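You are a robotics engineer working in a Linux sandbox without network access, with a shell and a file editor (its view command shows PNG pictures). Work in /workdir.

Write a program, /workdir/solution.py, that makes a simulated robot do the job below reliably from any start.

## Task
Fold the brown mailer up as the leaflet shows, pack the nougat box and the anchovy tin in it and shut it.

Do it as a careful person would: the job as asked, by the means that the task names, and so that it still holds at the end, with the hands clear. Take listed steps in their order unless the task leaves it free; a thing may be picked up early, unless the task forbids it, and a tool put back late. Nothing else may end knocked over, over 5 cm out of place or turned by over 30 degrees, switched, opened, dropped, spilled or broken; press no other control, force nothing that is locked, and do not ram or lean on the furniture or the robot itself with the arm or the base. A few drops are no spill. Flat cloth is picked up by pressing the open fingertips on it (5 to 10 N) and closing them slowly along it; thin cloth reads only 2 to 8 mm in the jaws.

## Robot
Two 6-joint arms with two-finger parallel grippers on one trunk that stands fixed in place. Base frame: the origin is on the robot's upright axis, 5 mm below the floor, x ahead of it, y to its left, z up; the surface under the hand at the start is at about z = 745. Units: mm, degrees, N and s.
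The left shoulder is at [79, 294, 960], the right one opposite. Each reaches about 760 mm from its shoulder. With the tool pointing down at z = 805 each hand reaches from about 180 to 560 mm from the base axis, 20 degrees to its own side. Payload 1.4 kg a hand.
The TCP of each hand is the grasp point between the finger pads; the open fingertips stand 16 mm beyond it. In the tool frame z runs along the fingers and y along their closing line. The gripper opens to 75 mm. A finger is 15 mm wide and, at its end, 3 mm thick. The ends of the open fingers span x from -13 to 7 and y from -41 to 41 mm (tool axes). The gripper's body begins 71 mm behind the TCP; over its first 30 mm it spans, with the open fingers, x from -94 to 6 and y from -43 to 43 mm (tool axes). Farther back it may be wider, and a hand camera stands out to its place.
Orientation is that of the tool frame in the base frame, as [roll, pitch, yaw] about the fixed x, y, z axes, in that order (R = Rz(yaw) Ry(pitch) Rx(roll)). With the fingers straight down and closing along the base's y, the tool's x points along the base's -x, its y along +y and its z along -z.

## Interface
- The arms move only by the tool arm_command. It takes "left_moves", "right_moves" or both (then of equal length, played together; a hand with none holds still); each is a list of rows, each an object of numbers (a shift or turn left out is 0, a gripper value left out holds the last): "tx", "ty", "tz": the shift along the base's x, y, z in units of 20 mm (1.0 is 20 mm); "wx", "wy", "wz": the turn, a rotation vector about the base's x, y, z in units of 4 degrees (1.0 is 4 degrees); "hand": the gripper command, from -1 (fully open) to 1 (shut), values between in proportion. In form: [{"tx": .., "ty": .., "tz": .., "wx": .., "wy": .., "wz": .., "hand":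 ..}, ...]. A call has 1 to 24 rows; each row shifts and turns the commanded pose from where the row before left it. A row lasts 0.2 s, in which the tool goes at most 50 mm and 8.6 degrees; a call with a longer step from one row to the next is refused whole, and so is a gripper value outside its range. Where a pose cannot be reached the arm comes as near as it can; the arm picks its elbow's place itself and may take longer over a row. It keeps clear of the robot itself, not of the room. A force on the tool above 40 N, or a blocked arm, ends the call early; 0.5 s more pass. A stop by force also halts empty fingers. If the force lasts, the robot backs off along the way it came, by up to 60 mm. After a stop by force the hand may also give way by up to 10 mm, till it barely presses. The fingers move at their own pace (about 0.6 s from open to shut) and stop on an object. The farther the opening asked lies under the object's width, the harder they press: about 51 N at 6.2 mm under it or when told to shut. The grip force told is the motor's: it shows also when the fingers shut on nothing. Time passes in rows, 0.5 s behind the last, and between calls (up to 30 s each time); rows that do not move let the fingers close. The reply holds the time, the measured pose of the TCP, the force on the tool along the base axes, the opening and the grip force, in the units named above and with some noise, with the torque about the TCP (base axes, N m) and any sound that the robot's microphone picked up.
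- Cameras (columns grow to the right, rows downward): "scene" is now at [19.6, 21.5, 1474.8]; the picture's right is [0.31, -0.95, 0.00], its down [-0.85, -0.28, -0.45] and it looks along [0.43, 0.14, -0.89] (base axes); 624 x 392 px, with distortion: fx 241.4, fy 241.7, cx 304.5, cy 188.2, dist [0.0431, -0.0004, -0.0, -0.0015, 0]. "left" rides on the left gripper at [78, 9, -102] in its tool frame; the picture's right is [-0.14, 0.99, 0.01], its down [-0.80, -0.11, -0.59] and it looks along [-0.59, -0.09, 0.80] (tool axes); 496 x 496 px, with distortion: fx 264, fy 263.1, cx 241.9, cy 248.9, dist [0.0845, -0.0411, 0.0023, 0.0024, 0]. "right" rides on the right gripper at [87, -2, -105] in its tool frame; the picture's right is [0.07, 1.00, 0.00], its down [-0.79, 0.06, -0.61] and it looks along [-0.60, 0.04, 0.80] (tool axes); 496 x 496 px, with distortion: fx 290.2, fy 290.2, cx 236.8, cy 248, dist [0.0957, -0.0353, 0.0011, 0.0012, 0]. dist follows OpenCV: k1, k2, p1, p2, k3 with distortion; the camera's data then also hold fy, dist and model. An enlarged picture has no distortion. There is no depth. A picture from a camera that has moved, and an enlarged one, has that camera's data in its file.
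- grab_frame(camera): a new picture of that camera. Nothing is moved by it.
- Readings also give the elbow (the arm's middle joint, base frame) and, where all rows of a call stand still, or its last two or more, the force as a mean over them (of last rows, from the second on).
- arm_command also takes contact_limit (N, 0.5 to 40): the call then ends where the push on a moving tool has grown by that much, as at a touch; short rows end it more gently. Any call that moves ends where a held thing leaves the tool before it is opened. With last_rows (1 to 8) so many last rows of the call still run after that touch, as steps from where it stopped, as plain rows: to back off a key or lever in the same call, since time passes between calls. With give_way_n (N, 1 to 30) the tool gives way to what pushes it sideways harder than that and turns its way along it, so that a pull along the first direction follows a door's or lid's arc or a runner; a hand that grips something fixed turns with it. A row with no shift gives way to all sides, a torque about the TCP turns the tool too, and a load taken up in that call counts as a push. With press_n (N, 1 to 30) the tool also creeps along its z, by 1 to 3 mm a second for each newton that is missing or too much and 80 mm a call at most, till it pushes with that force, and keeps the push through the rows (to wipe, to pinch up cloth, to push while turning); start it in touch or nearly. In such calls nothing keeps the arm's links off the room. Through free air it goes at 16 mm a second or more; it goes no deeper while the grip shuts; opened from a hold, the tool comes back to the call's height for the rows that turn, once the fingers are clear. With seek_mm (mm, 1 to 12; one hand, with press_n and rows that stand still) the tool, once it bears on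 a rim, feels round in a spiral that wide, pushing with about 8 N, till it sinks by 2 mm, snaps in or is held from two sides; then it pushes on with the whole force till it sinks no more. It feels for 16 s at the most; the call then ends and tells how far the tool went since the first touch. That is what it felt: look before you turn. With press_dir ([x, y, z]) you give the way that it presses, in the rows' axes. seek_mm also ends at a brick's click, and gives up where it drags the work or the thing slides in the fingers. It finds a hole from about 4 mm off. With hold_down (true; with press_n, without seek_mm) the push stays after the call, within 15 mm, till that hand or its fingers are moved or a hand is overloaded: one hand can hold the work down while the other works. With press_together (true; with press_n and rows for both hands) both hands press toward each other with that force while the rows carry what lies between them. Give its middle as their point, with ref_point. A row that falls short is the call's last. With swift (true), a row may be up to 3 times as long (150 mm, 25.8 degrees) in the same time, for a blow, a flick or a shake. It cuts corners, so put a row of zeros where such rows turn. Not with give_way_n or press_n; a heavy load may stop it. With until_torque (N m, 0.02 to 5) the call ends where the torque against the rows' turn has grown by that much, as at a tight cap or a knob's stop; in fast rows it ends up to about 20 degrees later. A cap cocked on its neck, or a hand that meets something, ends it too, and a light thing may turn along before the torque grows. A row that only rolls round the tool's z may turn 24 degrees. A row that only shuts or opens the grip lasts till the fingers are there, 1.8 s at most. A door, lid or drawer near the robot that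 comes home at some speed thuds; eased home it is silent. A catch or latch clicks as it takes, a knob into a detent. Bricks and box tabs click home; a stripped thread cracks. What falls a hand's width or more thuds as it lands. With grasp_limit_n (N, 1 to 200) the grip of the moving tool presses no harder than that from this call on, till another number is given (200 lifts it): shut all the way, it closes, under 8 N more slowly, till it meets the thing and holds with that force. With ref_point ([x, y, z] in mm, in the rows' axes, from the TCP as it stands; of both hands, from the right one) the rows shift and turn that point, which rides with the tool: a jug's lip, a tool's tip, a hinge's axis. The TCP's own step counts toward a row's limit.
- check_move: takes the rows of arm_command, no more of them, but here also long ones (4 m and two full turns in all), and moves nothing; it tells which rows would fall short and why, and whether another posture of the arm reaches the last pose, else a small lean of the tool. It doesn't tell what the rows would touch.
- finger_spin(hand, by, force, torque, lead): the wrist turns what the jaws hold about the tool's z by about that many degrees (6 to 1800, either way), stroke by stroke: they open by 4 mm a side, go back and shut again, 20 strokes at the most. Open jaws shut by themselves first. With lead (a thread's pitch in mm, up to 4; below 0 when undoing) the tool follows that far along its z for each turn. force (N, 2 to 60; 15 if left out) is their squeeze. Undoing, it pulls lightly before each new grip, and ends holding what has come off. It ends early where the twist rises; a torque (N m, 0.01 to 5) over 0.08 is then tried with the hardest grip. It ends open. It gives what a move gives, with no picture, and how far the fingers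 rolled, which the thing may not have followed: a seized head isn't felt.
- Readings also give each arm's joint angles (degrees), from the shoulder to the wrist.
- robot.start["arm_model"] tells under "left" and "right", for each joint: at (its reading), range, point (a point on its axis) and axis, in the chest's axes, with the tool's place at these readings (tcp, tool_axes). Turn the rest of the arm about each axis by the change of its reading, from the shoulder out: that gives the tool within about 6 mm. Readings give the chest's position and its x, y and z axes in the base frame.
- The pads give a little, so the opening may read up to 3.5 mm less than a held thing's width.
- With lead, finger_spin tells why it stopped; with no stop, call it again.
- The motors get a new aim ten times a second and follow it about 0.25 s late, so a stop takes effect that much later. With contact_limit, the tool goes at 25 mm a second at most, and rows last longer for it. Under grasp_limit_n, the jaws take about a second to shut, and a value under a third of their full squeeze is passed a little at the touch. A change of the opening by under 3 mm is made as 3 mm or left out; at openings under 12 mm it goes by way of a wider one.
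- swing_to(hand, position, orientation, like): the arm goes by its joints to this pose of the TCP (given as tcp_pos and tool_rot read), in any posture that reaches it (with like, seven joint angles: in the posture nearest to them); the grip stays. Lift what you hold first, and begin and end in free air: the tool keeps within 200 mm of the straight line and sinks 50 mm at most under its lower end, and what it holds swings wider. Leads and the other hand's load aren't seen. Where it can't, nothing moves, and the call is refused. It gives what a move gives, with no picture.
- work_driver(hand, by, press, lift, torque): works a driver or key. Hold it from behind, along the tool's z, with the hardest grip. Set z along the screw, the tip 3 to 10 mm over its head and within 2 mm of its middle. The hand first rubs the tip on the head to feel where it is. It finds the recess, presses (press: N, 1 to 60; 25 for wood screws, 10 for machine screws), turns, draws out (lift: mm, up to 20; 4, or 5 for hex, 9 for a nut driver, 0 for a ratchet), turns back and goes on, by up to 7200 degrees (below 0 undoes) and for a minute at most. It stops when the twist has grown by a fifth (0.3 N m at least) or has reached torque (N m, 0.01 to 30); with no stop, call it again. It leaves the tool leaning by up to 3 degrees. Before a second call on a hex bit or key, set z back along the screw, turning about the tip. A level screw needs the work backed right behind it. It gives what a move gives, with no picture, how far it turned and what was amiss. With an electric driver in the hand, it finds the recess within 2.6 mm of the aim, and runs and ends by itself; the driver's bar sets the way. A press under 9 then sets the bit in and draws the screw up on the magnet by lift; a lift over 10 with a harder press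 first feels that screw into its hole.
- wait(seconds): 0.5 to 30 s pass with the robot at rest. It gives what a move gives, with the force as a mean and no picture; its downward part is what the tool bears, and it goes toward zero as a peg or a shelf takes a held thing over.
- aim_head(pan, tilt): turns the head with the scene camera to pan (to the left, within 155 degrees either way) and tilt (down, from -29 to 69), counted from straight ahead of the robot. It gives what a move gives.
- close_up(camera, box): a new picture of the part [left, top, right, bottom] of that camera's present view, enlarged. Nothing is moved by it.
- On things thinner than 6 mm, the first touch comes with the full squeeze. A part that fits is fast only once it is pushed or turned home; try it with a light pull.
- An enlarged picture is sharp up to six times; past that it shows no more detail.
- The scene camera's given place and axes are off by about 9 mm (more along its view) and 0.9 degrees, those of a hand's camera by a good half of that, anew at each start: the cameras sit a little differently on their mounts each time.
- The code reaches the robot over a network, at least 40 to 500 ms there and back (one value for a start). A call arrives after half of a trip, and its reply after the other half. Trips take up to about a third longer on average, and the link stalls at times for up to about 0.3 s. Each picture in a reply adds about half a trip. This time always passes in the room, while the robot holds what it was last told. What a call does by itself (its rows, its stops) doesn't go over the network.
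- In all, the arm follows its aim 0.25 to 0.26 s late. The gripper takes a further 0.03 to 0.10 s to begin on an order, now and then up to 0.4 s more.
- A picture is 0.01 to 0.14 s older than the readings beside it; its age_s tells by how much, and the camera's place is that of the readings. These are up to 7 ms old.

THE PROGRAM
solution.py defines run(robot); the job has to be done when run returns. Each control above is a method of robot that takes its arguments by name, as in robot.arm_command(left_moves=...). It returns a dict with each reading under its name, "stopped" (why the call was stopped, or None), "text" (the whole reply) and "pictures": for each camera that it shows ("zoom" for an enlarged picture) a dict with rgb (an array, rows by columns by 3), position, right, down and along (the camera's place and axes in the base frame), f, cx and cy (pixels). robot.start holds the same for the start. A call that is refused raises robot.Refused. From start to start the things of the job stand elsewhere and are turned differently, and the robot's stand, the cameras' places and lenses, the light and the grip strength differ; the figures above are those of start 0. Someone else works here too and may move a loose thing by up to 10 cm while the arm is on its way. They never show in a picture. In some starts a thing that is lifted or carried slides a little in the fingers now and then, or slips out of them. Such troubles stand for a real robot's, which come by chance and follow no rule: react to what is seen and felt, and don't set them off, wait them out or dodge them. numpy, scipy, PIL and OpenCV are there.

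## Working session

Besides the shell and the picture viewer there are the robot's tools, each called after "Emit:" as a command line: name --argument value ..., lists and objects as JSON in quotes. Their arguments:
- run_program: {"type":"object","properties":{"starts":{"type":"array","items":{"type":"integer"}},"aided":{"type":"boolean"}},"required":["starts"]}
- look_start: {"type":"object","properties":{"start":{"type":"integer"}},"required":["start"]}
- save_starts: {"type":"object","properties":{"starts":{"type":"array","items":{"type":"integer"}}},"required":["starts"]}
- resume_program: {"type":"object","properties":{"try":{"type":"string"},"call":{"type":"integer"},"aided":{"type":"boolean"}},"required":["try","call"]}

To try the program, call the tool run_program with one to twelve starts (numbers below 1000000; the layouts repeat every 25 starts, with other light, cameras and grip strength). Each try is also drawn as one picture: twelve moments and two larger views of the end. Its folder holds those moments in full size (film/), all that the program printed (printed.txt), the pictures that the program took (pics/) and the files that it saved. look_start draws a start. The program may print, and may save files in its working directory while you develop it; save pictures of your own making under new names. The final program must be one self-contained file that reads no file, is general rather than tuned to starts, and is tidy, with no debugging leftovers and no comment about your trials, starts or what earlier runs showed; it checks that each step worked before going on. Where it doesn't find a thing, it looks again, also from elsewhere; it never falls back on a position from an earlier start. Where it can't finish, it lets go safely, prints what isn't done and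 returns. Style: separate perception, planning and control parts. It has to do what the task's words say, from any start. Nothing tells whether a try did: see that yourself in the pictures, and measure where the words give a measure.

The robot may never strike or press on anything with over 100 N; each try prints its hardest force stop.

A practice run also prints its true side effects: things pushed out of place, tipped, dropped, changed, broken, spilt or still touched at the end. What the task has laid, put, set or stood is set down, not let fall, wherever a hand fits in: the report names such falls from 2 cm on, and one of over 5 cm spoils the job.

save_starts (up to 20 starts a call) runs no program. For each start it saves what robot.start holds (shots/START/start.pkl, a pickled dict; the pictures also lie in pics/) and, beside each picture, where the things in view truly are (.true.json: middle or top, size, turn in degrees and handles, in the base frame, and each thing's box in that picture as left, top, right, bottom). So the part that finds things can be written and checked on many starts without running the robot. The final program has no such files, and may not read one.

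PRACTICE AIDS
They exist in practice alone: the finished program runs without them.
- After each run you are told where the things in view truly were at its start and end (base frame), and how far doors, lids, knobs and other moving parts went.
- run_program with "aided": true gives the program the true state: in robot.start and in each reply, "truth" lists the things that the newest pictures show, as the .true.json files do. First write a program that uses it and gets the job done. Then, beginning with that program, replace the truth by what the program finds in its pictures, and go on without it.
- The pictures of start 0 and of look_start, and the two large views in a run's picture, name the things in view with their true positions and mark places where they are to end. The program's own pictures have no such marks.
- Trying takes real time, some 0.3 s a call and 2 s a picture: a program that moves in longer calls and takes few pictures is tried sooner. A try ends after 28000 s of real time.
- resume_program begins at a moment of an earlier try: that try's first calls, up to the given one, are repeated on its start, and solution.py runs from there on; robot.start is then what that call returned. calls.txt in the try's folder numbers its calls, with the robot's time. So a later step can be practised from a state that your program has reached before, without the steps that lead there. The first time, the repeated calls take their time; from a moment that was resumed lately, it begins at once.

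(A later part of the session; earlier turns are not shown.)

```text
truly, parts that move: brown mailer left front ear turns from 90 (shut) to 0 (open) degrees: -0 at the start, -73.9 to 145.6 on the way, 89.5 at the end; brown mailer front wall turns from 90 (shut) to 0 (open) degrees: 0 at the start, 0 to 159.8 on the way, 89.2 at the end; brown mailer left outer wall turns from 90 (shut) to 0 (open) degrees: -0 at the start, -0 to 90.4 on the way, 89.6 at the end; brown mailer left wall top turns from 90 (shut) to 0 (open) degrees: 0 at the start, 0 to 98.9 on the way, 92.7 at the end; brown mailer left inner wall turns from 90 (shut) to 0 (open) degrees: 0 at the start, 0 to 110.4 on the way, 86.6 at the end; brown mailer left back ear turns from 90 (shut) to 0 (open) degrees: 0 at the start, -71.6 to 146.7 on the way, 89.5 at the end; brown mailer right front ear turns from 90 (shut) to 0 (open) degrees: -0 at the start, -73.9 to 144.2 on the way, 89.5 at the end; brown mailer back wall turns from 90 (shut) to 0 (open) degrees: -0 at the start, -0 to 159 on the way, 91.2 at the end
The mailer is folded, packed and shut.

start 7021: the program ran to its end; ended at 1539 s after 744 calls; force stops 1, the hardest at 40 N; side effects: none; picture: runs/089_start7021/film.png
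truly, at the start (base frame, mm): brown mailer middle [471.0, 66.0, 737.0], turned -92.0 degrees; nougat box middle [374.0, -314.0, 744.0], turned -148.0 degrees; brown mailer inside top [475.0, 66.0, 738.0], turned -92.0 degrees; anchovy tin middle [517.0, 358.0, 746.0], turned -162.0 degrees; brown mailer right front ear middle [383.0, -44.0, 737.0], turned to -0.0 degrees (shut 90.0, open 0.0); steel barrel middle [350.0, 786.0, 780.0], turned -107.0 degrees; brown mailer front wall middle [387.0, 70.0, 737.0], turned to 0.0 degrees (shut 90.0, open 0.0); brown mailer right outer wall middle [465.0, -58.0, 737.0], turned to -0.0 degrees (shut 90.0, open 0.0); brown mailer right wall top middle [464.0, -91.0, 737.0], turned to 0.0 degrees (shut 90.0, open 0.0); brown mailer right inner wall middle [462.0, -125.0, 737.0], turned to 0.0 degrees (shut 90.0, open 0.0); brown mailer left front ear middle [393.0, 184.0, 737.0], turned to -0.0 degrees (shut 90.0, open 0.0); brown mailer right back ear middle [549.0, -51.0, 737.0], turned to -0.0 degrees (shut 90.0, open 0.0); brown mailer left inner wall middle [479.0, 257.0, 737.0], turned to 0.0 degrees (shut 90.0, open 0.0); brown mailer back wall middle [555.0, 63.0, 737.0], turned to -0.0 degrees (shut 90.0, open 0.0); brown mailer left wall top middle [478.0, 224.0, 737.0], turned to 0.0 degrees (shut 90.0, open 0.0); brown mailer left outer wall middle [476.0, 190.0, 737.0], turned to -0.0 degrees (shut 90.0, open 0.0)
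truly, at the end (base frame, mm): anchovy tin middle [422.0, 18.0, 766.0], turned 179.0 degrees; brown mailer left front ear middle [328.0, -11.0, 766.0], turned to 89.5 degrees (shut 90.0, open 0.0); brown mailer front wall middle [418.0, -36.0, 767.0], turned to 89.3 degrees (shut 90.0, open 0.0); brown mailer left wall top middle [328.0, 20.0, 798.0], turned to 92.8 degrees (shut 90.0, open 0.0); brown mailer tuck flap middle [418.0, -33.0, 766.0], turned to 88.2 degrees (shut 90.0, open 0.0); brown mailer left lid wing middle [337.0, 21.0, 773.0], turned to 92.0 degrees (shut 90.0, open 0.0); brown mailer left outer wall middle [325.0, 20.0, 768.0], turned to 89.6 degrees (shut 90.0, open 0.0); brown mailer left inner wall middle [332.0, 20.0, 768.0], turned to 86.5 degrees (shut 90.0, open 0.0); brown mailer lid middle [418.0, 19.0, 795.0], turned to 91.4 degrees (shut 90.0, open 0.0); brown mailer right front ear middle [508.0, -13.0, 766.0], turned to 89.5 degrees (shut 90.0, open 0.0); brown mailer back wall middle [419.0, 72.0, 767.0], turned to 91.2 degrees (shut 90.0, open 0.0); brown mailer right wall top middle [508.0, 18.0, 798.0], turned to 91.9 degrees (shut 90.0, open 0.0); brown mailer right lid wing middle [498.0, 19.0, 773.0], turned to 94.5 degrees (shut 90.0, open 0.0); brown mailer right inner wall middle [505.0, 18.0, 768.0], turned to 87.4 degrees (shut 90.0, open 0.0); brown mailer right outer wall middle [512.0, 18.0, 768.0], turned to 89.6 degrees (shut 90.0, open 0.0); mailer leaflet middle [658.0, -317.0, 868.0], turned -109.0 degrees
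truly, parts that move: brown mailer right front ear turns from 90 (shut) to 0 (open) degrees: -0 at the start, -77.2 to 153.6 on the way, 89.5 at the end; brown mailer front wall turns from 90 (shut) to 0 (open) degrees: 0 at the start, 0 to 160.7 on the way, 89.3 at the end; brown mailer right outer wall turns from 90 (shut) to 0 (open) degrees: -0 at the start, -0 to 90.4 on the way, 89.6 at the end; brown mailer right wall top turns from 90 (shut) to 0 (open) degrees: 0 at the start, -0.1 to 99.5 on the way, 91.9 at the end; brown mailer right inner wall turns from 90 (shut) to 0 (open) degrees: 0 at the start, 0 to 108.5 on the way, 87.4 at the end; brown mailer left front ear turns from 90 (shut) to 0 (open) degrees: -0 at the start, -77.2 to 149.4 on the way, 89.5 at the end; brown mailer right back ear turns from 90 (shut) to 0 (open) degrees: -0 at the start, -72.9 to 147.5 on the way, 89.5 at the end; brown mailer left inner wall turns from 90 (shut) to 0 (open) degrees: 0 at the start, 0 to 109.9 on the way, 86.5 at the end
The mailer is folded, packed and shut.
```

```bash
cd /workdir && cmp solution.py bak/final_089.py && echo same && wc solution.py && ls runs | grep 089 && ls runs/089_start7005 && cat runs/089_start7005/printed.txt && wc -l runs/089_start7005/calls.txt && tail -70 runs/089_start7005/calls.txt | cut -c1-200
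```

```text
same
  2085  11811 100848 solution.py
089_start7000
089_start7002
089_start7005
089_start7006
089_start7009
089_start7011
089_start7014
089_start7015
089_start7017
089_start7018
089_start7020
089_start7021
calls.txt
film
film.png
pics
printed.txt
solution.py
Stopped: it did not take. Not done: shut the lid.
741 runs/089_start7005/calls.txt
672 1327.5 s arm_command
673 1332.9 s arm_command
674 1336.9 s arm_command
675 1339.8 s arm_command
676 1342.2 s arm_command
677 1343.6 s arm_command
678 1344.8 s arm_command
679 1346.0 s arm_command
680 1347.0 s arm_command
681 1348.0 s arm_command
682 1349.1 s arm_command
683 1350.1 s arm_command
684 1351.1 s arm_command
685 1351.9 s arm_command
686 1352.7 s arm_command
687 1353.5 s arm_command
688 1356.7 s arm_command
689 1359.6 s arm_command
690 1362.4 s arm_command
691 1364.8 s arm_command
692 1367.2 s arm_command
693 1371.6 s arm_command
694 1376.0 s arm_command
695 1376.2 s close_up
696 1383.3 s arm_command
697 1387.2 s arm_command
698 1391.2 s arm_command
699 1393.6 s arm_command
700 1395.0 s arm_command
701 1396.2 s arm_command
702 1397.4 s arm_command
703 1398.4 s arm_command
704 1399.4 s arm_command
705 1400.5 s arm_command
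706 1401.5 s arm_command
707 1402.5 s arm_command
708 1403.3 s arm_command
709 1404.1 s arm_command
710 1404.9 s arm_command
711 1407.9 s arm_command
712 1410.7 s arm_command
713 1413.5 s arm_command
714 1415.9 s arm_command
715 1418.3 s arm_command
716 1422.5 s arm_command
717 1426.8 s arm_command
718 1426.9 s close_up
719 1433.6 s arm_command
720 1437.5 s arm_command
721 1441.5 s arm_command
722 1443.9 s arm_command
723 1445.5 s arm_command
724 1446.7 s arm_command
725 1447.9 s arm_command
726 1449.0 s arm_command
727 1450.0 s arm_command
728 1451.0 s arm_command
729 1452.0 s arm_command
730 1453.0 s arm_command
731 1453.8 s arm_command
732 1454.7 s arm_command
733 1455.5 s arm_command
734 1458.7 s arm_command
735 1461.5 s arm_command
736 1464.3 s arm_command
737 1466.7 s arm_command
738 1469.1 s arm_command
739 1473.4 s arm_command
740 1477.8 s arm_command
741 1477.9 s close_up
```

View /workdir/runs/089_start7005/film.png

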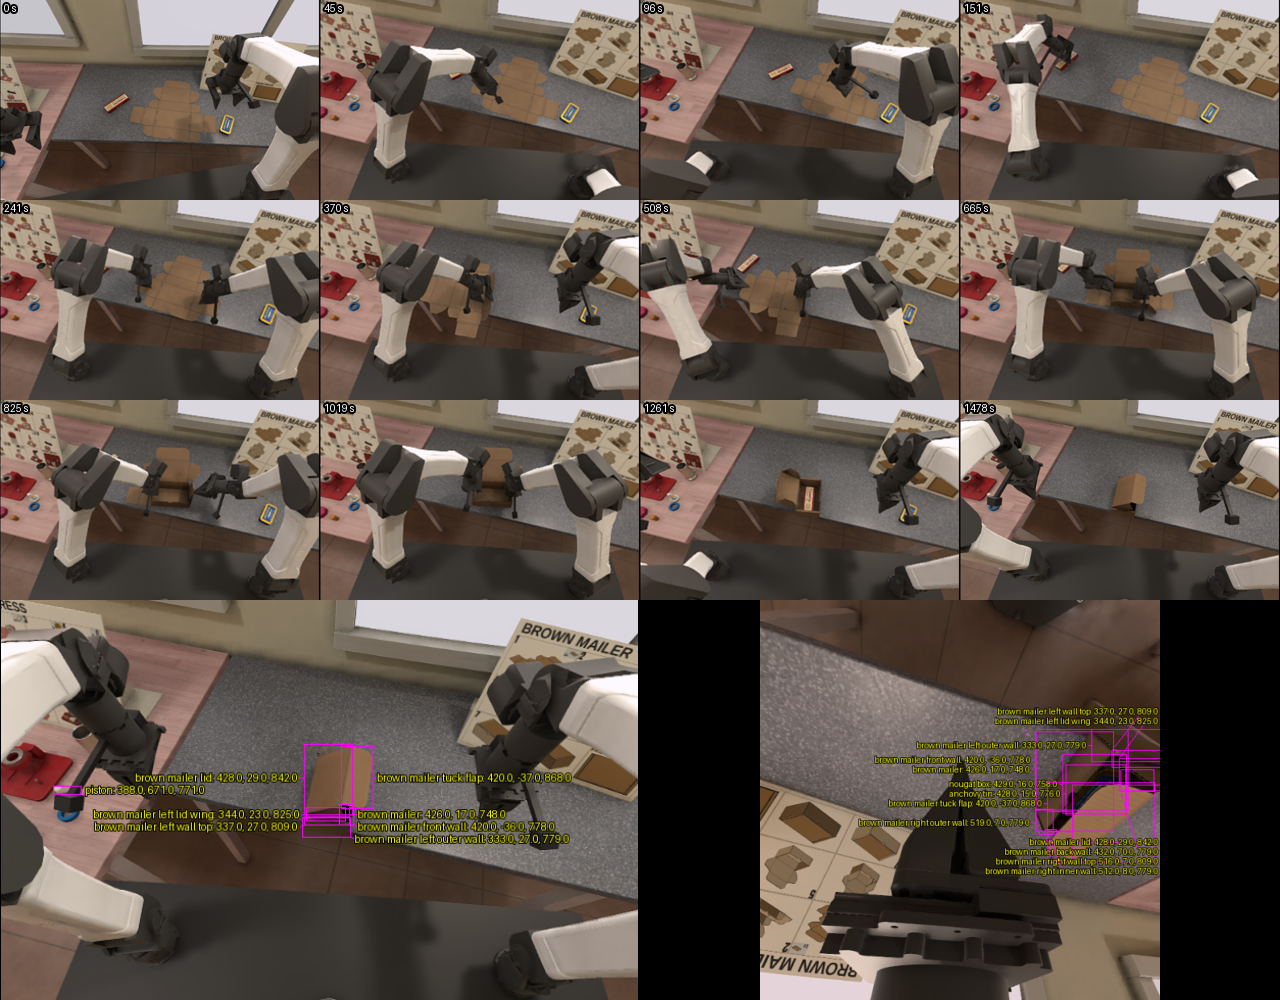

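```bash
cd /workdir && cat dev/b.sh dev/o.sh dev/s.sh dev/final.sh && grep -n "^def \|^class " src/e_hands.py src/f_job.py src/c_planning.py && sed -n '/^def fold_tuck/,$p' src/e_hands.py
```

```text
#!/bin/bash
# dev/b.sh 'settings' [run start step]
cd /workdir; cat src/*.py dev/harness.py > solution.py; echo "$1" >> solution.py
if [ -n "$2" ]; then python3 - $2 $3 $4 <<'P'
import sys,glob,pickle
d=f'runs/{sys.argv[1]}_start{sys.argv[2]}'; L=pickle.load(open(d+'/log.pkl','rb')); i,e=[(i,e) for i,e in enumerate(L) if e.get('job',(-1,))[0]==int(sys.argv[3])][-1]
last=int(open(d+'/calls.txt').read().strip().split('\n')[-1].split()[0])
open('solution.py','a').write(f"RESUME={e['job']!r}\n"); print('resume',d[5:],i+1+last-len(L))
P
fi
python3 -m pyflakes solution.py 2>/dev/null | grep -v "redefinition\|multiple"; python3 -c "import solution"
#!/bin/bash
# dev/o.sh run : short digest
for d in /workdir/runs/$1_*; do echo "## ${d##*start} $(grep -c LOOK $d/out.txt) looks; $(grep '^==' $d/out.txt | awk '{printf "%s:%s ", $2, $(NF-1)}')"; grep -E '^(EXC|DONE|TROUBLE|NOTE)' $d/out.txt | grep -v 'heard: click' | cut -c1-170 | head -${2:-8}; done
#!/bin/bash
# dev/s.sh run start firststep laststep [regex]
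sed -n "/^== $3 /,/^== $(($4+1)) /p" /workdir/runs/$1_start$2/out.txt | grep -E "${5:-.}" | cut -c1-${W:-170} | head -${N:-60}
#!/bin/bash
# builds the final program
cd /workdir; cat src/*.py | grep -Ev '^\s*(self\.(hands\.)?(note|trace|seen|saw)\(|angle > 125 and|find_packet\.contrast)' > solution.py
python3 dev/lint.py; python3 -c "import solution"; grep -nE 'note\(|trace\(|\.seen\(|\.saw\(|truth|open\(' solution.py; wc -l solution.py
src/e_hands.py:8:class Hands:
src/f_job.py:5:class Job:
src/f_job.py:332:def run(robot):
src/c_planning.py:5:class Trouble(Exception):
src/c_planning.py:10:class Way:
src/c_planning.py:38:def on_side(side, angles):
src/c_planning.py:42:def tilted(hand, lean=0, pitch=0, yaw=0):
src/c_planning.py:47:def aside(hand):
src/c_planning.py:51:def viewpoints(hand, blank):
src/c_planning.py:61:def shortfall(values, least):
src/c_planning.py:65:class Stations:
src/c_planning.py:100:def workspace(table, blank, stations):
src/c_planning.py:113:def parking_places(table, room, packet, others):
src/c_planning.py:127:def packed_place(mailer, name):
src/c_planning.py:133:def lies_packed(mailer, packet, allowance):
src/c_planning.py:144:def sliding(model, table, path, attitudes=((18, 20), (18, 10), (28, 26), (12, 0))):
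src/c_planning.py:154:def plan_drag(models, table, blank, goal):
src/c_planning.py:172:def headroom(model, table, q):
src/c_planning.py:178:class Grasp:
src/c_planning.py:201:def choose_grasp(models, table, start, end):
src/c_planning.py:220:def plan_nudge(models, table, packet, obstacles):
src/c_planning.py:235:class Grip:
src/c_planning.py:254:class Push:
src/c_planning.py:287:class Roll:
src/c_planning.py:307:class Lid:
src/c_planning.py:328:class Span:
```

```bash
cd /workdir && cat src/f_job.py
```

```text
# ======================================================================================
# The job
# ======================================================================================

class Job:
    """Takes the steps in the leaflet's order, and looks after each operation whether it has worked."""

    def __init__(self, robot):
        self.body = Body(robot)
        self.eyes, self.hands = Eyes(self.body), Hands(self.body)
        self.mailer = self.table = self.stations = None
        self.packets = {}
        self.locked = set(CREASES)  # the creases that cannot have changed

    @property
    def models(self):
        return [arm.model for arm in self.body.arms.values()]

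    def steps(self):
        return [("find the mailer and calibrate the arms on it", self.get_bearings),
                ("make room for the work", self.make_room),
                ("lay the blank straight", self.lay_straight),
                ("raise the front wall", self.raise_front_wall),
                ("raise the back wall", self.raise_back_wall),
                ("fold in the ears", self.fold_ears),
                ("roll in the right side", lambda: self.roll_in("right")),
                ("roll in the left side", lambda: self.roll_in("left")),
                ("fold the lid's wings", self.fold_wings),
                ("fold the tuck flap", self.fold_tuck),
                ("pack the nougat box", lambda: self.pack("nougat box")),
                ("pack the anchovy tin", lambda: self.pack("anchovy tin")),
                ("shut the lid", self.shut)]

    def achieve(self, done, operation, tries=3, at=None, mishap=None, passable=None):
        """Repeats an operation, at a station if it needs one, till its result is seen. After three tries a passable one will do."""
        reason, passable = "it did not take", passable or done
        for tried in range(tries):
            if done() or tried >= 3 and passable():
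                return
            if at:
                self.move_to(at)
            try:
                operation()
                self.hands.rest()
            except Trouble as trouble:
                reason = str(trouble)
                self.hands.trace(f"TROUBLE {str(trouble)[:90]}\n")
                self.hands.in_turn(self.hands.withdraw)
            self.look(mishap)
        if not passable():
            raise Trouble(reason)

    # --- Looking

    def look(self, mishap=None):
        """Finds the mailer's state, starting from what is expected, from what was before and from a likely mishap."""
        before, expected = self.mailer, self.hands.mailer
        guesses = [expected, before] + ([before.folded(mishap)] if mishap else [])
        moved = [name for name in CREASES if abs(expected.angles[name] - before.angles[name]) > 8 and name not in self.locked]

        def find(margin):
            picture = CardPicture(self.eyes.zoom(np.vstack(before.outlines() + expected.outlines()), margin), expected, self.table)
            seen, support = track(picture, guesses, moved, self.locked)
            self.seen(seen, support, picture)
            return seen if support > 0.7 else None

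        self.mailer = self.hands.mailer = find(25) or self.search(lambda _: find(110), "mailer")

    def angle(self, *creases):
        return sum(self.mailer.angles[name] for name in creases)

    def stands_at(self, station, distance, turn):
        return np.linalg.norm(self.mailer.centre - station.centre) < distance and abs(wrap(self.mailer.yaw - station.yaw)) < turn

    def search(self, find, what):
        """Looks for something with the hands out of the way: straight ahead, and failing that with the head turned."""
        self.hands.stand_aside()
        found = find(self.eyes.whole())
        for pan, tilt in ((30, 55), (-25, 55), (5, 50)):
            if found is None:
                self.eyes.aim(pan, tilt)
                found = find(self.eyes.whole())
                self.eyes.aim()
                self.eyes.whole()
        if found is None:
            raise Trouble(f"the {what} is not to be seen")
        return found

    def spot(self, name, near):
        """The packet as a close view shows it near some place, or None."""
        inside = np.all(abs((near.foot - self.mailer.centre) @ self.mailer.axes)[:2] < (85, 50)) and not self.mailer.spread
        foot = packed_place(self.mailer, name).foot if inside else near.foot
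        return find_packet(self.eyes.zoom(near.rim, 50), name, foot, (260, 260), 1.5)

    def find_packet(self, name):
        def find(view):
            return next(filter(None, (self.spot(name, rough) for rough in packet_candidates(view, name, self.table))), None)

        self.packets[name] = self.search(find, name)

    def find_blank(self):
        def find(view):
            rough = find_blank(view)
            return rough and self.eyes.level_on(rough)

        self.mailer = self.hands.mailer = self.search(find, "mailer")

    # --- Getting ready

    def calibrate_arm(self, arm):
        """Fits an arm's model to its camera's pictures of the blank. Tells whether enough of them agree."""
        sightings = []
        for way in viewpoints(arm.hand, self.mailer):
            with suppress(Trouble):
                arm.move(replace(arm.aloft(way, self.mailer.centre[2] + 70), speed=40, by_joints=True))
            sightings.append(self.eyes.sighting(arm))
            if len(sightings) == 3:
                arm.model, _ = calibrate(arm.model, sightings, self.mailer)
        self.hands.rest(arm)
        self.hands.stand_aside()
        for _ in range(2):
            arm.model, misfits = calibrate(arm.model, sightings, self.mailer)
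        self.hands.trace(f"cal {arm.hand} {misfits} {arm.model.offsets} {arm.model.shift}\n")
        return np.sum(misfits < 3) >= 8

    def get_bearings(self):
        self.eyes.aim()
        self.hands.in_turn(lambda arm: self.body.swing(arm, vec(215, 400 * SIDE[arm.hand], 960)))
        self.find_blank()
        for arm in self.body.arms.values():
            for _ in range(3):
                blank = self.mailer
                calibrated = self.calibrate_arm(arm)
                self.look()
                if calibrated and self.stands_at(blank, 3, 1):
                    break
            else:
                raise Trouble(f"the {arm.hand} hand's pictures do not agree")
        shift = np.mean([model.shift for model in self.models], axis=0)
        for model in self.models:
            model.shift -= shift
        self.eyes.mount[:3] -= shift @ self.eyes.frame.R
        self.mailer.centre -= shift

    def make_room(self):
        """Maps the table, plans where the mailer is to stand and moves the packets out of its way."""
        halves = [vec(490, y, self.mailer.centre[2]) + rectangle(620, 620) for y in (-300, 340)]
        self.table = Table([self.eyes.zoom(half) for half in halves], self.mailer)
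        for name in WARES:
            self.find_packet(name)
        self.table.clear_of(self.packets.values())
        self.stations = Stations(self.table, self.mailer)
        self.hands.trace(f"stations {[s.centre[:2].tolist() for s in vars(self.stations).values()]}\n")
        room = workspace(self.table, self.mailer, self.stations)
        for name in WARES:
            self.achieve(lambda: self.table.lookup(room, self.packets[name].rim).min() > 5, lambda: self.park(name, room))

    def park(self, name, room):
        self.bring_within_reach(name)
        packet, others = self.packets[name], [other for other in self.packets.values() if other.name != name]
        for place in parking_places(self.table, room, packet, others):
            if self.choose_grasp(packet, place)[0] > min(5, self.choose_grasp(packet, packet)[0] - 3):
                return self.carry(name, place)
        raise Trouble(f"there is no place for the {name}")

    def drag_toward(self, goal):
        most = 60 / max(60, abs(wrap(goal.yaw - self.mailer.yaw)))
        for share in (1, 0.7, 0.4, 0.2):
            stage = self.mailer.toward(goal, share * most)
            plan = plan_drag(self.models, self.table, self.mailer, stage)
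            if plan:
                self.hands.slide(plan)
                self.hands.mailer = stage
                return
        raise Trouble("the blank is out of reach")

    def lay_straight(self):
        """Turns the blank, drag by drag, till its lid points to the left, where both hands reach its walls."""
        turning, walls = self.stations.turning, self.stations.walls

        def goal():
            if self.stands_at(walls, np.inf, 15):
                return walls
            return turning if self.stands_at(turning, 35, 360) else replace(turning, yaw=self.mailer.yaw)

        self.achieve(lambda: self.stands_at(walls, 15, 6), lambda: self.drag_toward(goal()), 14)

    # --- The goods

    def choose_grasp(self, start, end):
        return choose_grasp(self.models, self.table, start, end)

    def obstacles(self, name):
        """Points on all that a packet has to keep off."""
        return np.vstack([*map(points_along, self.mailer.outlines()),
                          *(other.rim + WARES[other.name].size[2] * Z for other in self.packets.values() if other.name != name)])

    def bring_within_reach(self, name):
        """Slides a packet that lies where it can hardly be grasped to a better place."""
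        for _ in range(3):
            packet = self.packets[name]
            plan = self.choose_grasp(packet, packet)[0] < -5 and plan_nudge(self.models, self.table, packet, self.obstacles(name))
            if not plan:
                return
            self.hands.slide(plan, 200)
            self.hands.rest()
            self.find_packet(name)

    def hover_over(self, name, place):
        """Brings a hand over a packet, which its camera then places exactly. Gives the grasp for it."""
        for _ in range(4):
            self.bring_within_reach(name)
            packet = self.packets[name]
            worth, grasp = self.choose_grasp(packet, place)
            if worth == -np.inf:
                raise Trouble(f"the {name} is out of reach")
            arm = self.body.arms[grasp.hand]
            self.hands.stand_aside(self.body.arms[OTHER[grasp.hand]])
            arm.move(*self.hands.travel(arm, grasp.way(packet, 0, width=75).above(45), 200))
            seen = find_packet(self.eyes.from_hand(arm), name, packet.foot, (260, 260), 1.5)
            self.saw(packet, seen, grasp, worth)
            if seen is None:
                self.hands.rest()
                self.find_packet(name)
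                continue
            self.packets[name] = seen
            if np.linalg.norm(seen.foot - packet.foot) < 15 and abs(wrap(seen.yaw - packet.yaw, 180)) < 8:
                return grasp
        raise Trouble(f"the {name} does not stay where it is seen")

    def carry(self, name, place):
        """Takes a packet to a place and sets it down. If the way is barred, it goes back where it was."""
        grasp = self.hover_over(name, place)
        arm, packet = self.body.arms[grasp.hand], self.packets[name]
        lift, *onward = (arm.aloft(way, 0) for way in grasp.route(packet, place, self.obstacles(name)))
        self.hands.pick(arm, grasp.way(packet, 0), lift)
        try:
            arm.move(*onward, Way(rows=2))
        except Trouble:
            arm.move(replace(lift, p=vec(*lift.p[:2], arm.here.p[2])))
            self.hands.put(arm, grasp.way(packet, 0))
            raise
        self.hands.note("carried", arm, 1)
        self.hands.put(arm, grasp.way(place, 1))
        self.hands.rest()
        self.hands.stand_aside()
        seen = self.spot(name, place)
        self.saw(place, seen)
        if seen is None:
            raise Trouble(f"the {name} is not where it was put")
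        self.packets[name] = seen

    def pack(self, name):
        def packed(allowance=0):
            return lies_packed(self.mailer, self.packets[name], allowance)

        self.achieve(packed, lambda: self.carry(name, packed_place(self.mailer, name)), 6, at=self.stations.packing,
                     passable=lambda: packed(4))

    # --- The mailer

    def move_to(self, station):
        self.achieve(lambda: self.stands_at(station, 16, 6), lambda: self.hands.shift(self.stations.route(self.mailer, station)))

    def raise_front_wall(self):
        hands = self.hands
        self.locked -= set(carried_by("front wall"))
        self.achieve(lambda: self.angle("front wall") > 14, lambda: hands.pry_up(hands.left, "front wall", 26, 35), 4)
        self.achieve(lambda: self.angle("front wall") > 74, hands.push_front_wall)

    def raise_back_wall(self):
        def operation():
            if not self.stands_at(self.stations.walls, 25, 9):
                hands.shift([self.stations.walls])
            elif self.angle("back wall", "lid", "tuck") < 15 and self.angle("back wall") < 35:
                hands.pry_up(hands.left, "tuck", 26)
            else:
                hands.raise_back_wall()

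        hands = self.hands
        self.locked -= {name for name in carried_by("back wall") if "wing" not in name}
        self.achieve(lambda: self.angle("back wall") > 86, operation, 7, passable=lambda: self.angle("back wall") > 80)

    def fold_ears(self):
        def open_ears(side):
            return [end for end in ("front", "back") if self.angle(f"{side} {end} ear") < 72]

        for side in SIDE:
            self.achieve(lambda: not open_ears(side), lambda: self.hands.fold_ears(side, open_ears(side)), at=self.stations.sides)

    def roll_in(self, side):
        def stands():
            return self.angle(f"{side} outer wall") > 80

        def holds():
            """A click may go unheard, so a side that stays up through repeated seating counts too."""
            return stands() and self.hands.presses >= (1 if self.hands.tabs_clicked else 4)

        def operation():
            if stands():
                self.hands.seat_tabs(side)
            elif self.angle("back wall") < 84.5 - self.hands.draws:
                self.hands.draw_back_wall(self.hands.left)
            elif self.angle(f"{side} outer wall") < 30:
                self.hands.raise_side(side)
            elif self.angle("front wall") > 90 and self.mailer.spread:
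                self.hands.shift([self.stations.sides])
            else:
                self.hands.roll_side(side)

        self.locked -= set(carried_by(f"{side} outer wall"))
        self.achieve(holds, operation, 11, at=self.stations.sides, mishap=on_side(side, HALF_ROLLED))
        if not self.hands.tabs_clicked:
            print(f"The {side} side stands, but its tabs were not heard to click.")
        self.mailer = self.hands.mailer = self.mailer.folded(on_side(side, ROLLED))
        self.locked |= set(on_side(side, ROLLED))

    def fold_wings(self):
        for side in SIDE:
            self.locked.remove(f"{side} lid wing")
            self.achieve(lambda: self.angle(f"{side} lid wing") > 86.5, lambda: self.hands.fold_wing(side), at=self.stations.sides)

    def fold_tuck(self):
        self.achieve(lambda: self.angle("tuck") > 55, self.hands.fold_tuck, at=self.stations.packing)

    def shut(self):
        felt_home = [False]
        self.achieve(lambda: felt_home[-1] and self.angle("back wall", "lid") > 171, lambda: felt_home.append(self.hands.shut()),
                     mishap=AJAR)


def run(robot):
    job = Job(robot)
    steps = job.steps()
    for index, (_, step) in enumerate(steps):
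        try:
            step()
        except Exception as trouble:  # whatever went wrong, the hands let go
            job.hands.in_turn(job.hands.withdraw)
            print(f"Stopped: {trouble}. Not done: {'; '.join(name for name, _ in steps[index:])}.")
            return
    print("The mailer is folded, packed and shut.")
```

```bash
cd /workdir && sed -n '/    def fold_wing/,$p' src/e_hands.py && sed -n '/^class Lid/,/^class Span/p' src/c_planning.py && cat dev/harness.py
```

```text
    def fold_wing(self, side):
        """Folds a wing of the lid well past upright while the other hand holds the box."""
        arm, name = self.body.arms[side], f"{side} lid wing"
        lid, goal = self.mailer.angles["lid"], 155 if self.mailer.angles[name] < 70 else 164

        def finger(wing, give, force=0.0):
            """The wing's edge rides on the finger's flank until it is upright; then the tip wipes it down."""
            turn, shift = self.mailer.folded({name: wing, "lid": lid + give}).placement(name)
            lean = np.interp(wing, (30, 90), (50, 6))
            R = self.mailer.axes @ rot(90 * Z) @ rot(-40 * Y) @ rot(-lean * SIDE[side] * X) @ DOWN
            if wing <= 90:
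                p = turn @ vec(-SIDE[side] * 132, 160, 0) + shift + R @ vec(0, 9 * SIDE[side], np.interp(wing, (50, 90), (24, 18)))
            else:
                p = turn @ vec(-SIDE[side] * 118, 158, -4) + shift
            return Way(p, R, force * turn[:, 2], width=0, speed=8)

        holder, under = self.body.arms[OTHER[side]], finger(-12, 0)
        self.clamp(holder, self.astride(holder, -5, 20))
        holder.move(Way(force=-15 * Z, rows=3))
        arm.move(*self.travel(arm, replace(under, p=under.p - 40 * SIDE[side] * self.mailer.axes[:, 0]), 200), under)
        arm.move(finger(25, 11, 0.5), finger(45, 14, 1), finger(65, 13, 1.5))
        self.note("w65", arm, 1)
        arm.move(finger(90, 6, 2), finger(110, 0, 2.5), finger(130, -8, 2.5), finger(goal, -19, 2.5), Way(rows=20))
        self.note("wend", arm, 1)
        arm.move(finger(140, -18, 1.5), finger(115, -6, 0.5), finger(92, 0), finger(70, 0), finger(70, 0).back(60))
        self.let_go(holder, 30, 70)
        self.expect({name: 90})

    def fold_tuck(self, goal=120):
        arm = self.left
        grip = Grip("tuck", (0, 247), -60, -1)
        self.hold_base(self.right, (0, -15), 12)
        arm.move(*self.travel(arm, grip.way(self.mailer, width=45).back(45), 200))
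        self.take(arm, grip, 45)
        wall = self.mailer.angles["back wall"]
        self.carry(arm, grip, {"lid": 108 - goal - wall, "tuck": goal})
        self.body.wait(5)
        self.note("tucked", arm, 2)
        self.carry(arm, grip, {"lid": 30 - wall, "tuck": CREASE_SET * goal})
        self.let_go(arm, 30, 60)
        self.lift_off(self.right)

    def tuck_in(self, lid, start):
        """One hand brings the lid down while the other bends the tuck in behind the front wall."""
        left, right, tuck = self.left, self.right, min(self.mailer.angles["tuck"], 80)
        first, stop = lid.on_top(start - 15), lid.fingertip(self.mailer.at(0, -60, 45), 58)
        left.move(*self.travel(left, replace(first, p=first.p + 45 * self.mailer.axes[:, 1]), 200), first)
        if start < 115:
            right.move(*self.travel(right, stop.back(25)), stop)
        left.move(*(lid.on_top(rise, 1) for rise in np.linspace(start, 138, 10)), Way(rows=3))
        self.note("lid138", left, 1)
        if np.linalg.norm(left.here.p - left.goal.p) > 11:
            left.move(lid.on_top(138, 4), Way(rows=10), lid.on_top(138, 1.5))
            self.note("lid138", left, 1)
        beside = lid.on_tuck(138, tuck - 25).back(30, speed=15)
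        right.move(*([stop.back(70, speed=15), beside] if start < 115 else self.travel(right, beside)))
        for bend in (tuck, 85, 100, 112):
            right.move(lid.on_tuck(138, bend, (bend - tuck) / 20), Way())
        self.note("tuck112", right, 1)
        rises = (142, 147, 152, 156, 159, 159, 159, 159)
        self.body.follow({left: [lid.on_top(rise, 2) for rise in rises], right: [lid.on_tuck(rise, 112, 2) for rise in rises]}, most=7 * Z)
        self.note("both159", right, 1), self.note("both159", left)
        right.move(lid.on_tuck(159, 80), lid.on_tuck(159, 80).back(40))

    def shut(self):
        """Tucks the lid in, unless that is done already, and presses it home. Tells whether it was felt to get there."""
        arm, lid, start = self.left, Lid(self.mailer), self.mailer.angles["back wall"] + self.mailer.angles["lid"]
        if start < 163:
            self.tuck_in(lid, min(start, 138))
        else:
            arm.move(*self.travel(arm, lid.on_top(150)))
        for rise, force in ((170, 3), (180, 4), (180, 7), (180, 10)):
            arm.move(lid.on_top(rise, force), Way(rows=8))
            self.note(f"home{rise}", arm, 1)
        gap = (arm.here.p - arm.goal.p)[2]
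        arm.move(Way(rows=4, **SLACK), lid.on_top(165), lid.on_top(135), lid.on_top(135).back(40, speed=15))
        self.expect({"lid": 91, "tuck": 89})
        return gap < 3

    # --- The goods

    def pick(self, arm, way, lift):
        arm.move(way.above(25, width=75), Way(rows=2), replace(way, speed=8), Way(width=0), Way(rows=8), grasp_limit_n=10)
        self.note("picked", arm, 1)
        if 36 < arm.opening < 55:
            arm.move(replace(lift, speed=8), Way(rows=2))
        if not 36 < arm.opening < 55:
            raise Trouble("the jaws do not hold the packet")

    def put(self, arm, way):
        width = arm.opening
        if width < 36:
            raise Trouble("the packet has slipped out of the jaws")
        arm.move(way.above(14, speed=9))
        arm.follow([way.above(z, **SLACK) for z in (14, 13, 12, 11, 7, 3, 0, -2, -3, -3)])
        self.note("placed", arm, 1)
        arm.move(Way(rows=3, **SLACK), Way(width=min(75, width + 12), rows=3), Way(), replace(arm.aloft(way, way.p[2] + 70), speed=12))


class Lid:
    """Poses of the two hands that shut the lid, for its rise from the table."""
    mailer: Mailer

    def placement(self, name, rise, bend=0):
        return self.mailer.folded({"lid": rise - self.mailer.angles["back wall"], "tuck": bend}).placement(name)

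    def fingertip(self, p, lean, force=None):
        return Way(p, self.mailer.axes @ rot(lean * X) @ rot(-22 * Y) @ DOWN, force, width=0, speed=5)

    def on_top(self, rise, force=0.0):
        turn, shift = self.placement("lid", rise)
        return self.fingertip(turn @ vec(0, np.interp(rise, (45, 138), (200, 180)), -4) + shift, -np.interp(rise, (60, 130), (58, 32)),
                              force * turn[:, 2])

    def on_tuck(self, rise, bend, force=0.0):
        turn, shift = self.placement("tuck", rise, bend)
        return self.fingertip(turn @ vec(0, 252, -4) + shift, 58, force * turn[:, 2])


@dataclass
class Span:


import pickle, sys, time, traceback, zlib
np.set_printoptions(precision=1, suppress=True, linewidth=220)
PICS=True; UPTO=99; RESUME=None
class Tap:
    """logs all calls"""
    def __init__(s,robot): s.r=robot; s.start=robot.start; s.Refused=robot.Refused; s.log=[]; s.truth={}; s.last=robot.start; s.tag=None; s.dry=hasattr(type(robot),'put'); s.step=0; s.shown={}
    def __getattr__(s,n):
        def f(**k):
            r=getattr(s.r,n)(**k); e={a:b for a,b in r.items() if a!='pictures'}; e['call']=n; e['kw']=k; e['step']=s.step
            if 'left_tcp_pos' in r: s.last=r
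            if n in('grab_frame','close_up'):
                s.truth={t['name'].replace('brown mailer ','').replace(' flap',''):t for t in r.get('truth',[]) or []}
                p=dict(r['pictures']['zoom' if n=='close_up' else k['camera']]); p['cam']=k['camera']; p['tag']=f"{len(s.log)+1}{k['camera'][0]}_{s.tag or ''}"; e['pic']=p; e['state']={a:b for a,b in s.last.items() if a not in('pictures','text','truth')}
            if n=='arm_command':
                odd=[l for l in r['text'].split('\n') if l and not l.startswith(('time_s','left_','right_','chest','head','left joints','right joints','stops so far'))]
                if odd: print('NOTE',len(s.log)+1,re.sub(r'\(the readings.*?\)|; the commanded pose.*?one|, approached as far as the arm can','',str(odd))[:130],[f.name for f in traceback.extract_stack() if f.name not in('f','call','move','follow','<lambda>')][-2:])
            s.log.append(e); return r
        return f
def short(k): return ''.join(w[0] for w in k.split())
def tidy(s): print(' '.join(s.replace('[ ','[').replace('[ ','[').split()))
def note(self,tag,arm=None,pics=0):
    t=self.body.robot; s=f'. {tag} #{len(t.log)+1} t{t.last["time_s"]:.0f}'
    h,g=arm.here,arm.goal; s+=f' {arm.hand[0]} e{(h.p-g.p).round().astype(int)} F{arm.load[:3].round().astype(int)} w{arm.opening}'
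    if pics and PICS:
        T={}
        for c in [arm.hand] if pics==1 else SIDE: t.tag=tag; t.grab_frame(camera=c); T.update(t.truth)
        t.tag=None; m=T.get('brown mailer')
        if m: s+=' | %d %d %d'%(*m['centre'][:2],m['yaw'])+(f" tilt{m['tilt']}" if m['tilt'] else '')
        new={k:v['now'] for k,v in sorted(T.items()) if 'now' in v and abs(v['now']-t.shown.get(k,0))>=1.5}; t.shown.update(new)
        s+=' '+' '.join(f"{short(k)}={v:.0f}" for k,v in new.items())
    tidy(s)
Hands.note=note
Hands.trace=lambda s,x: print(x,end='' if x.endswith('\n') else ' ') if x.endswith('\n') else None
def seen(j,M,q,pic):
    t=j.body.robot; T=t.truth; t.log[-1]['fit']=dict(vars(M)); t.log[-1]['mount']=j.eyes.mount.copy(); t.log[-1]['guesses']=(dict(vars(j.hands.mailer)),dict(vars(j.mailer)),set(j.locked)); t.log[-1]['pic']['tag']+='look'
    s=f'LOOK #{len(t.log)} t{t.last["time_s"]:.0f} q{q:.2f} {M.centre[0]:.0f} {M.centre[1]:.0f} {M.yaw:.0f}'; m=T.get('brown mailer')
    if m: s+=' (%+.0f %+.0f %+.0f %+.0f)'%(*(M.centre-m['centre']),wrap(M.yaw-m['yaw']))+(f" tilt{m['tilt']}" if m['tilt'] else '')
    for n in CREASES:
        off=n in T and abs(M.angles[n]-T[n]['now'])
        if abs(M.angles[n]-j.mailer.angles[n])>(1 if n in('front wall','back wall') else 4) or off>8 and n not in j.locked: s+=f' {short(n)}={M.angles[n]:.0f}'+(f"({T[n]['now']:.0f})" if off>1.5 else '')
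    tidy(s)
def saw(j,a,b,grasp=None,worth=0):
    t=j.body.robot; m=t.truth.get(a.name); t.log[-1]['pic']['tag']+='saw'
    tidy(f"SAW #{len(t.log)} {a.name[:3]} {a.foot} {a.yaw:.0f} -> {b and ((b.foot-a.foot)[:2].round(1).tolist(),round(wrap(b.yaw-a.yaw,180)))} c{find_packet.contrast:.2f} true {m and (m['centre'],m['yaw'],m['tilt'])} "+(f"{grasp.hand} p{grasp.pitch} {np.round(grasp.yaws)} w{worth:.0f}" if grasp else ''))
Job.seen=seen; Job.saw=saw
def plain(o):
    if type(o).__name__ in('ArmModel','Mailer','Packet','Table','Stations','Grid','View'): return ('@',type(o).__name__,plain(vars(o)))
    if isinstance(o,dict): return {k:plain(v) for k,v in o.items()}
    if isinstance(o,(list,tuple)): return [plain(v) for v in o]
    return o.copy() if isinstance(o,(np.ndarray,set)) else o
def revive(o):
    if isinstance(o,tuple): c=globals()[o[1]]; x=c.__new__(c); x.__dict__.update(revive(o[2])); return x
    if isinstance(o,dict): return {k:revive(v) for k,v in o.items()}
    return [revive(v) for v in o] if isinstance(o,list) else o
def parts(j): return dict(job=j,body=j.body,eyes=j.eyes,hands=j.hands,**j.body.arms)
def snapshot(j):
    if j.eyes.frame: j.eyes.frame.rgb=np.zeros(j.eyes.frame.rgb.shape,'u1')
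    return zlib.compress(pickle.dumps({n:plain({k:v for k,v in vars(o).items() if k not in('body','eyes','hands','left','right','robot','readings','arms')}) for n,o in parts(j).items()}))
def go(j):
    t=j.body.robot; first=0
    if RESUME:
        first,blob=RESUME
        for n,d in pickle.loads(zlib.decompress(blob)).items(): vars(parts(j)[n]).update(revive(d))
    for i,(name,step) in list(enumerate(j.steps()))[first:UPTO]:
        if t.log: t.wait(seconds=.5); t.log[-1]['job']=(i,snapshot(j))
        t.step=i; print(f'== {i} {name} #{len(t.log)} t{t.last["time_s"]:.0f} cpu{time.process_time():.0f}',flush=True); step()
    t.wait(seconds=.5); t.log[-1]['job']=(i+1,snapshot(j)); print('DONE')
def run(robot):
    so=sys.stdout; sys.stdout=open('out.txt','w'); t=Tap(robot)
    try: go(Job(t))
    except Exception: print("EXC",repr(sys.exc_info()[1]),[f"{f.name}:{f.lineno}" for f in traceback.extract_tb(sys.exc_info()[2])[2:]])
    finally:
        sys.stdout.close(); sys.stdout=so
        for e in t.log:
            if 'pic' in e: e['pic']['rgb']=cv2.imencode('.jpg',np.asarray(e['pic']['rgb']),[cv2.IMWRITE_JPEG_QUALITY,96 if 'fit' in e or e['step']<2 or 'saw' in e['pic']['tag'] else 75,cv2.IMWRITE_JPEG_SAMPLING_FACTOR,cv2.IMWRITE_JPEG_SAMPLING_FACTOR_444])[1]
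        pickle.dump(t.log,open('log.pkl','wb'))
def stop_at(tag):
    def n(self,t,*a):
        note(self,t,*a)
        if t==tag: raise SystemError
    Hands.note=n

def shove():
    pack=Job.pack; carry=Job.carry; n=[0]
    def f(j,name):
        P=j.packets[name]; goal=replace(P,foot=vec(218,max(P.foot[1],-390),P.foot[2]))
        if P.foot[1]<0 and j.table.support(goal.rim).min()>-10 and P.foot[0]<380:
            m=j.body.arms['right'].model; T=type('T',(),dict(headroom=lambda s,p:j.table.headroom(p)+35))()
            w=sliding(m,T,np.linspace(P.foot,goal.foot,10)+WARES[name].size[2]*Z,((0,-12),(0,-25)))
            if w: print('SHOVE'); j.hands.slide({m.hand:w},200); j.hands.rest()
        pack(j,name)
    def g(j,name,place):
        if j.body.robot.step==10 and not n[0]: n[0]=1; place=replace(place,foot=place.foot+(10 if j.table.height%2>1 else -10)*X)
        carry(j,name,place)
    Job.pack=f; Job.carry=g
```

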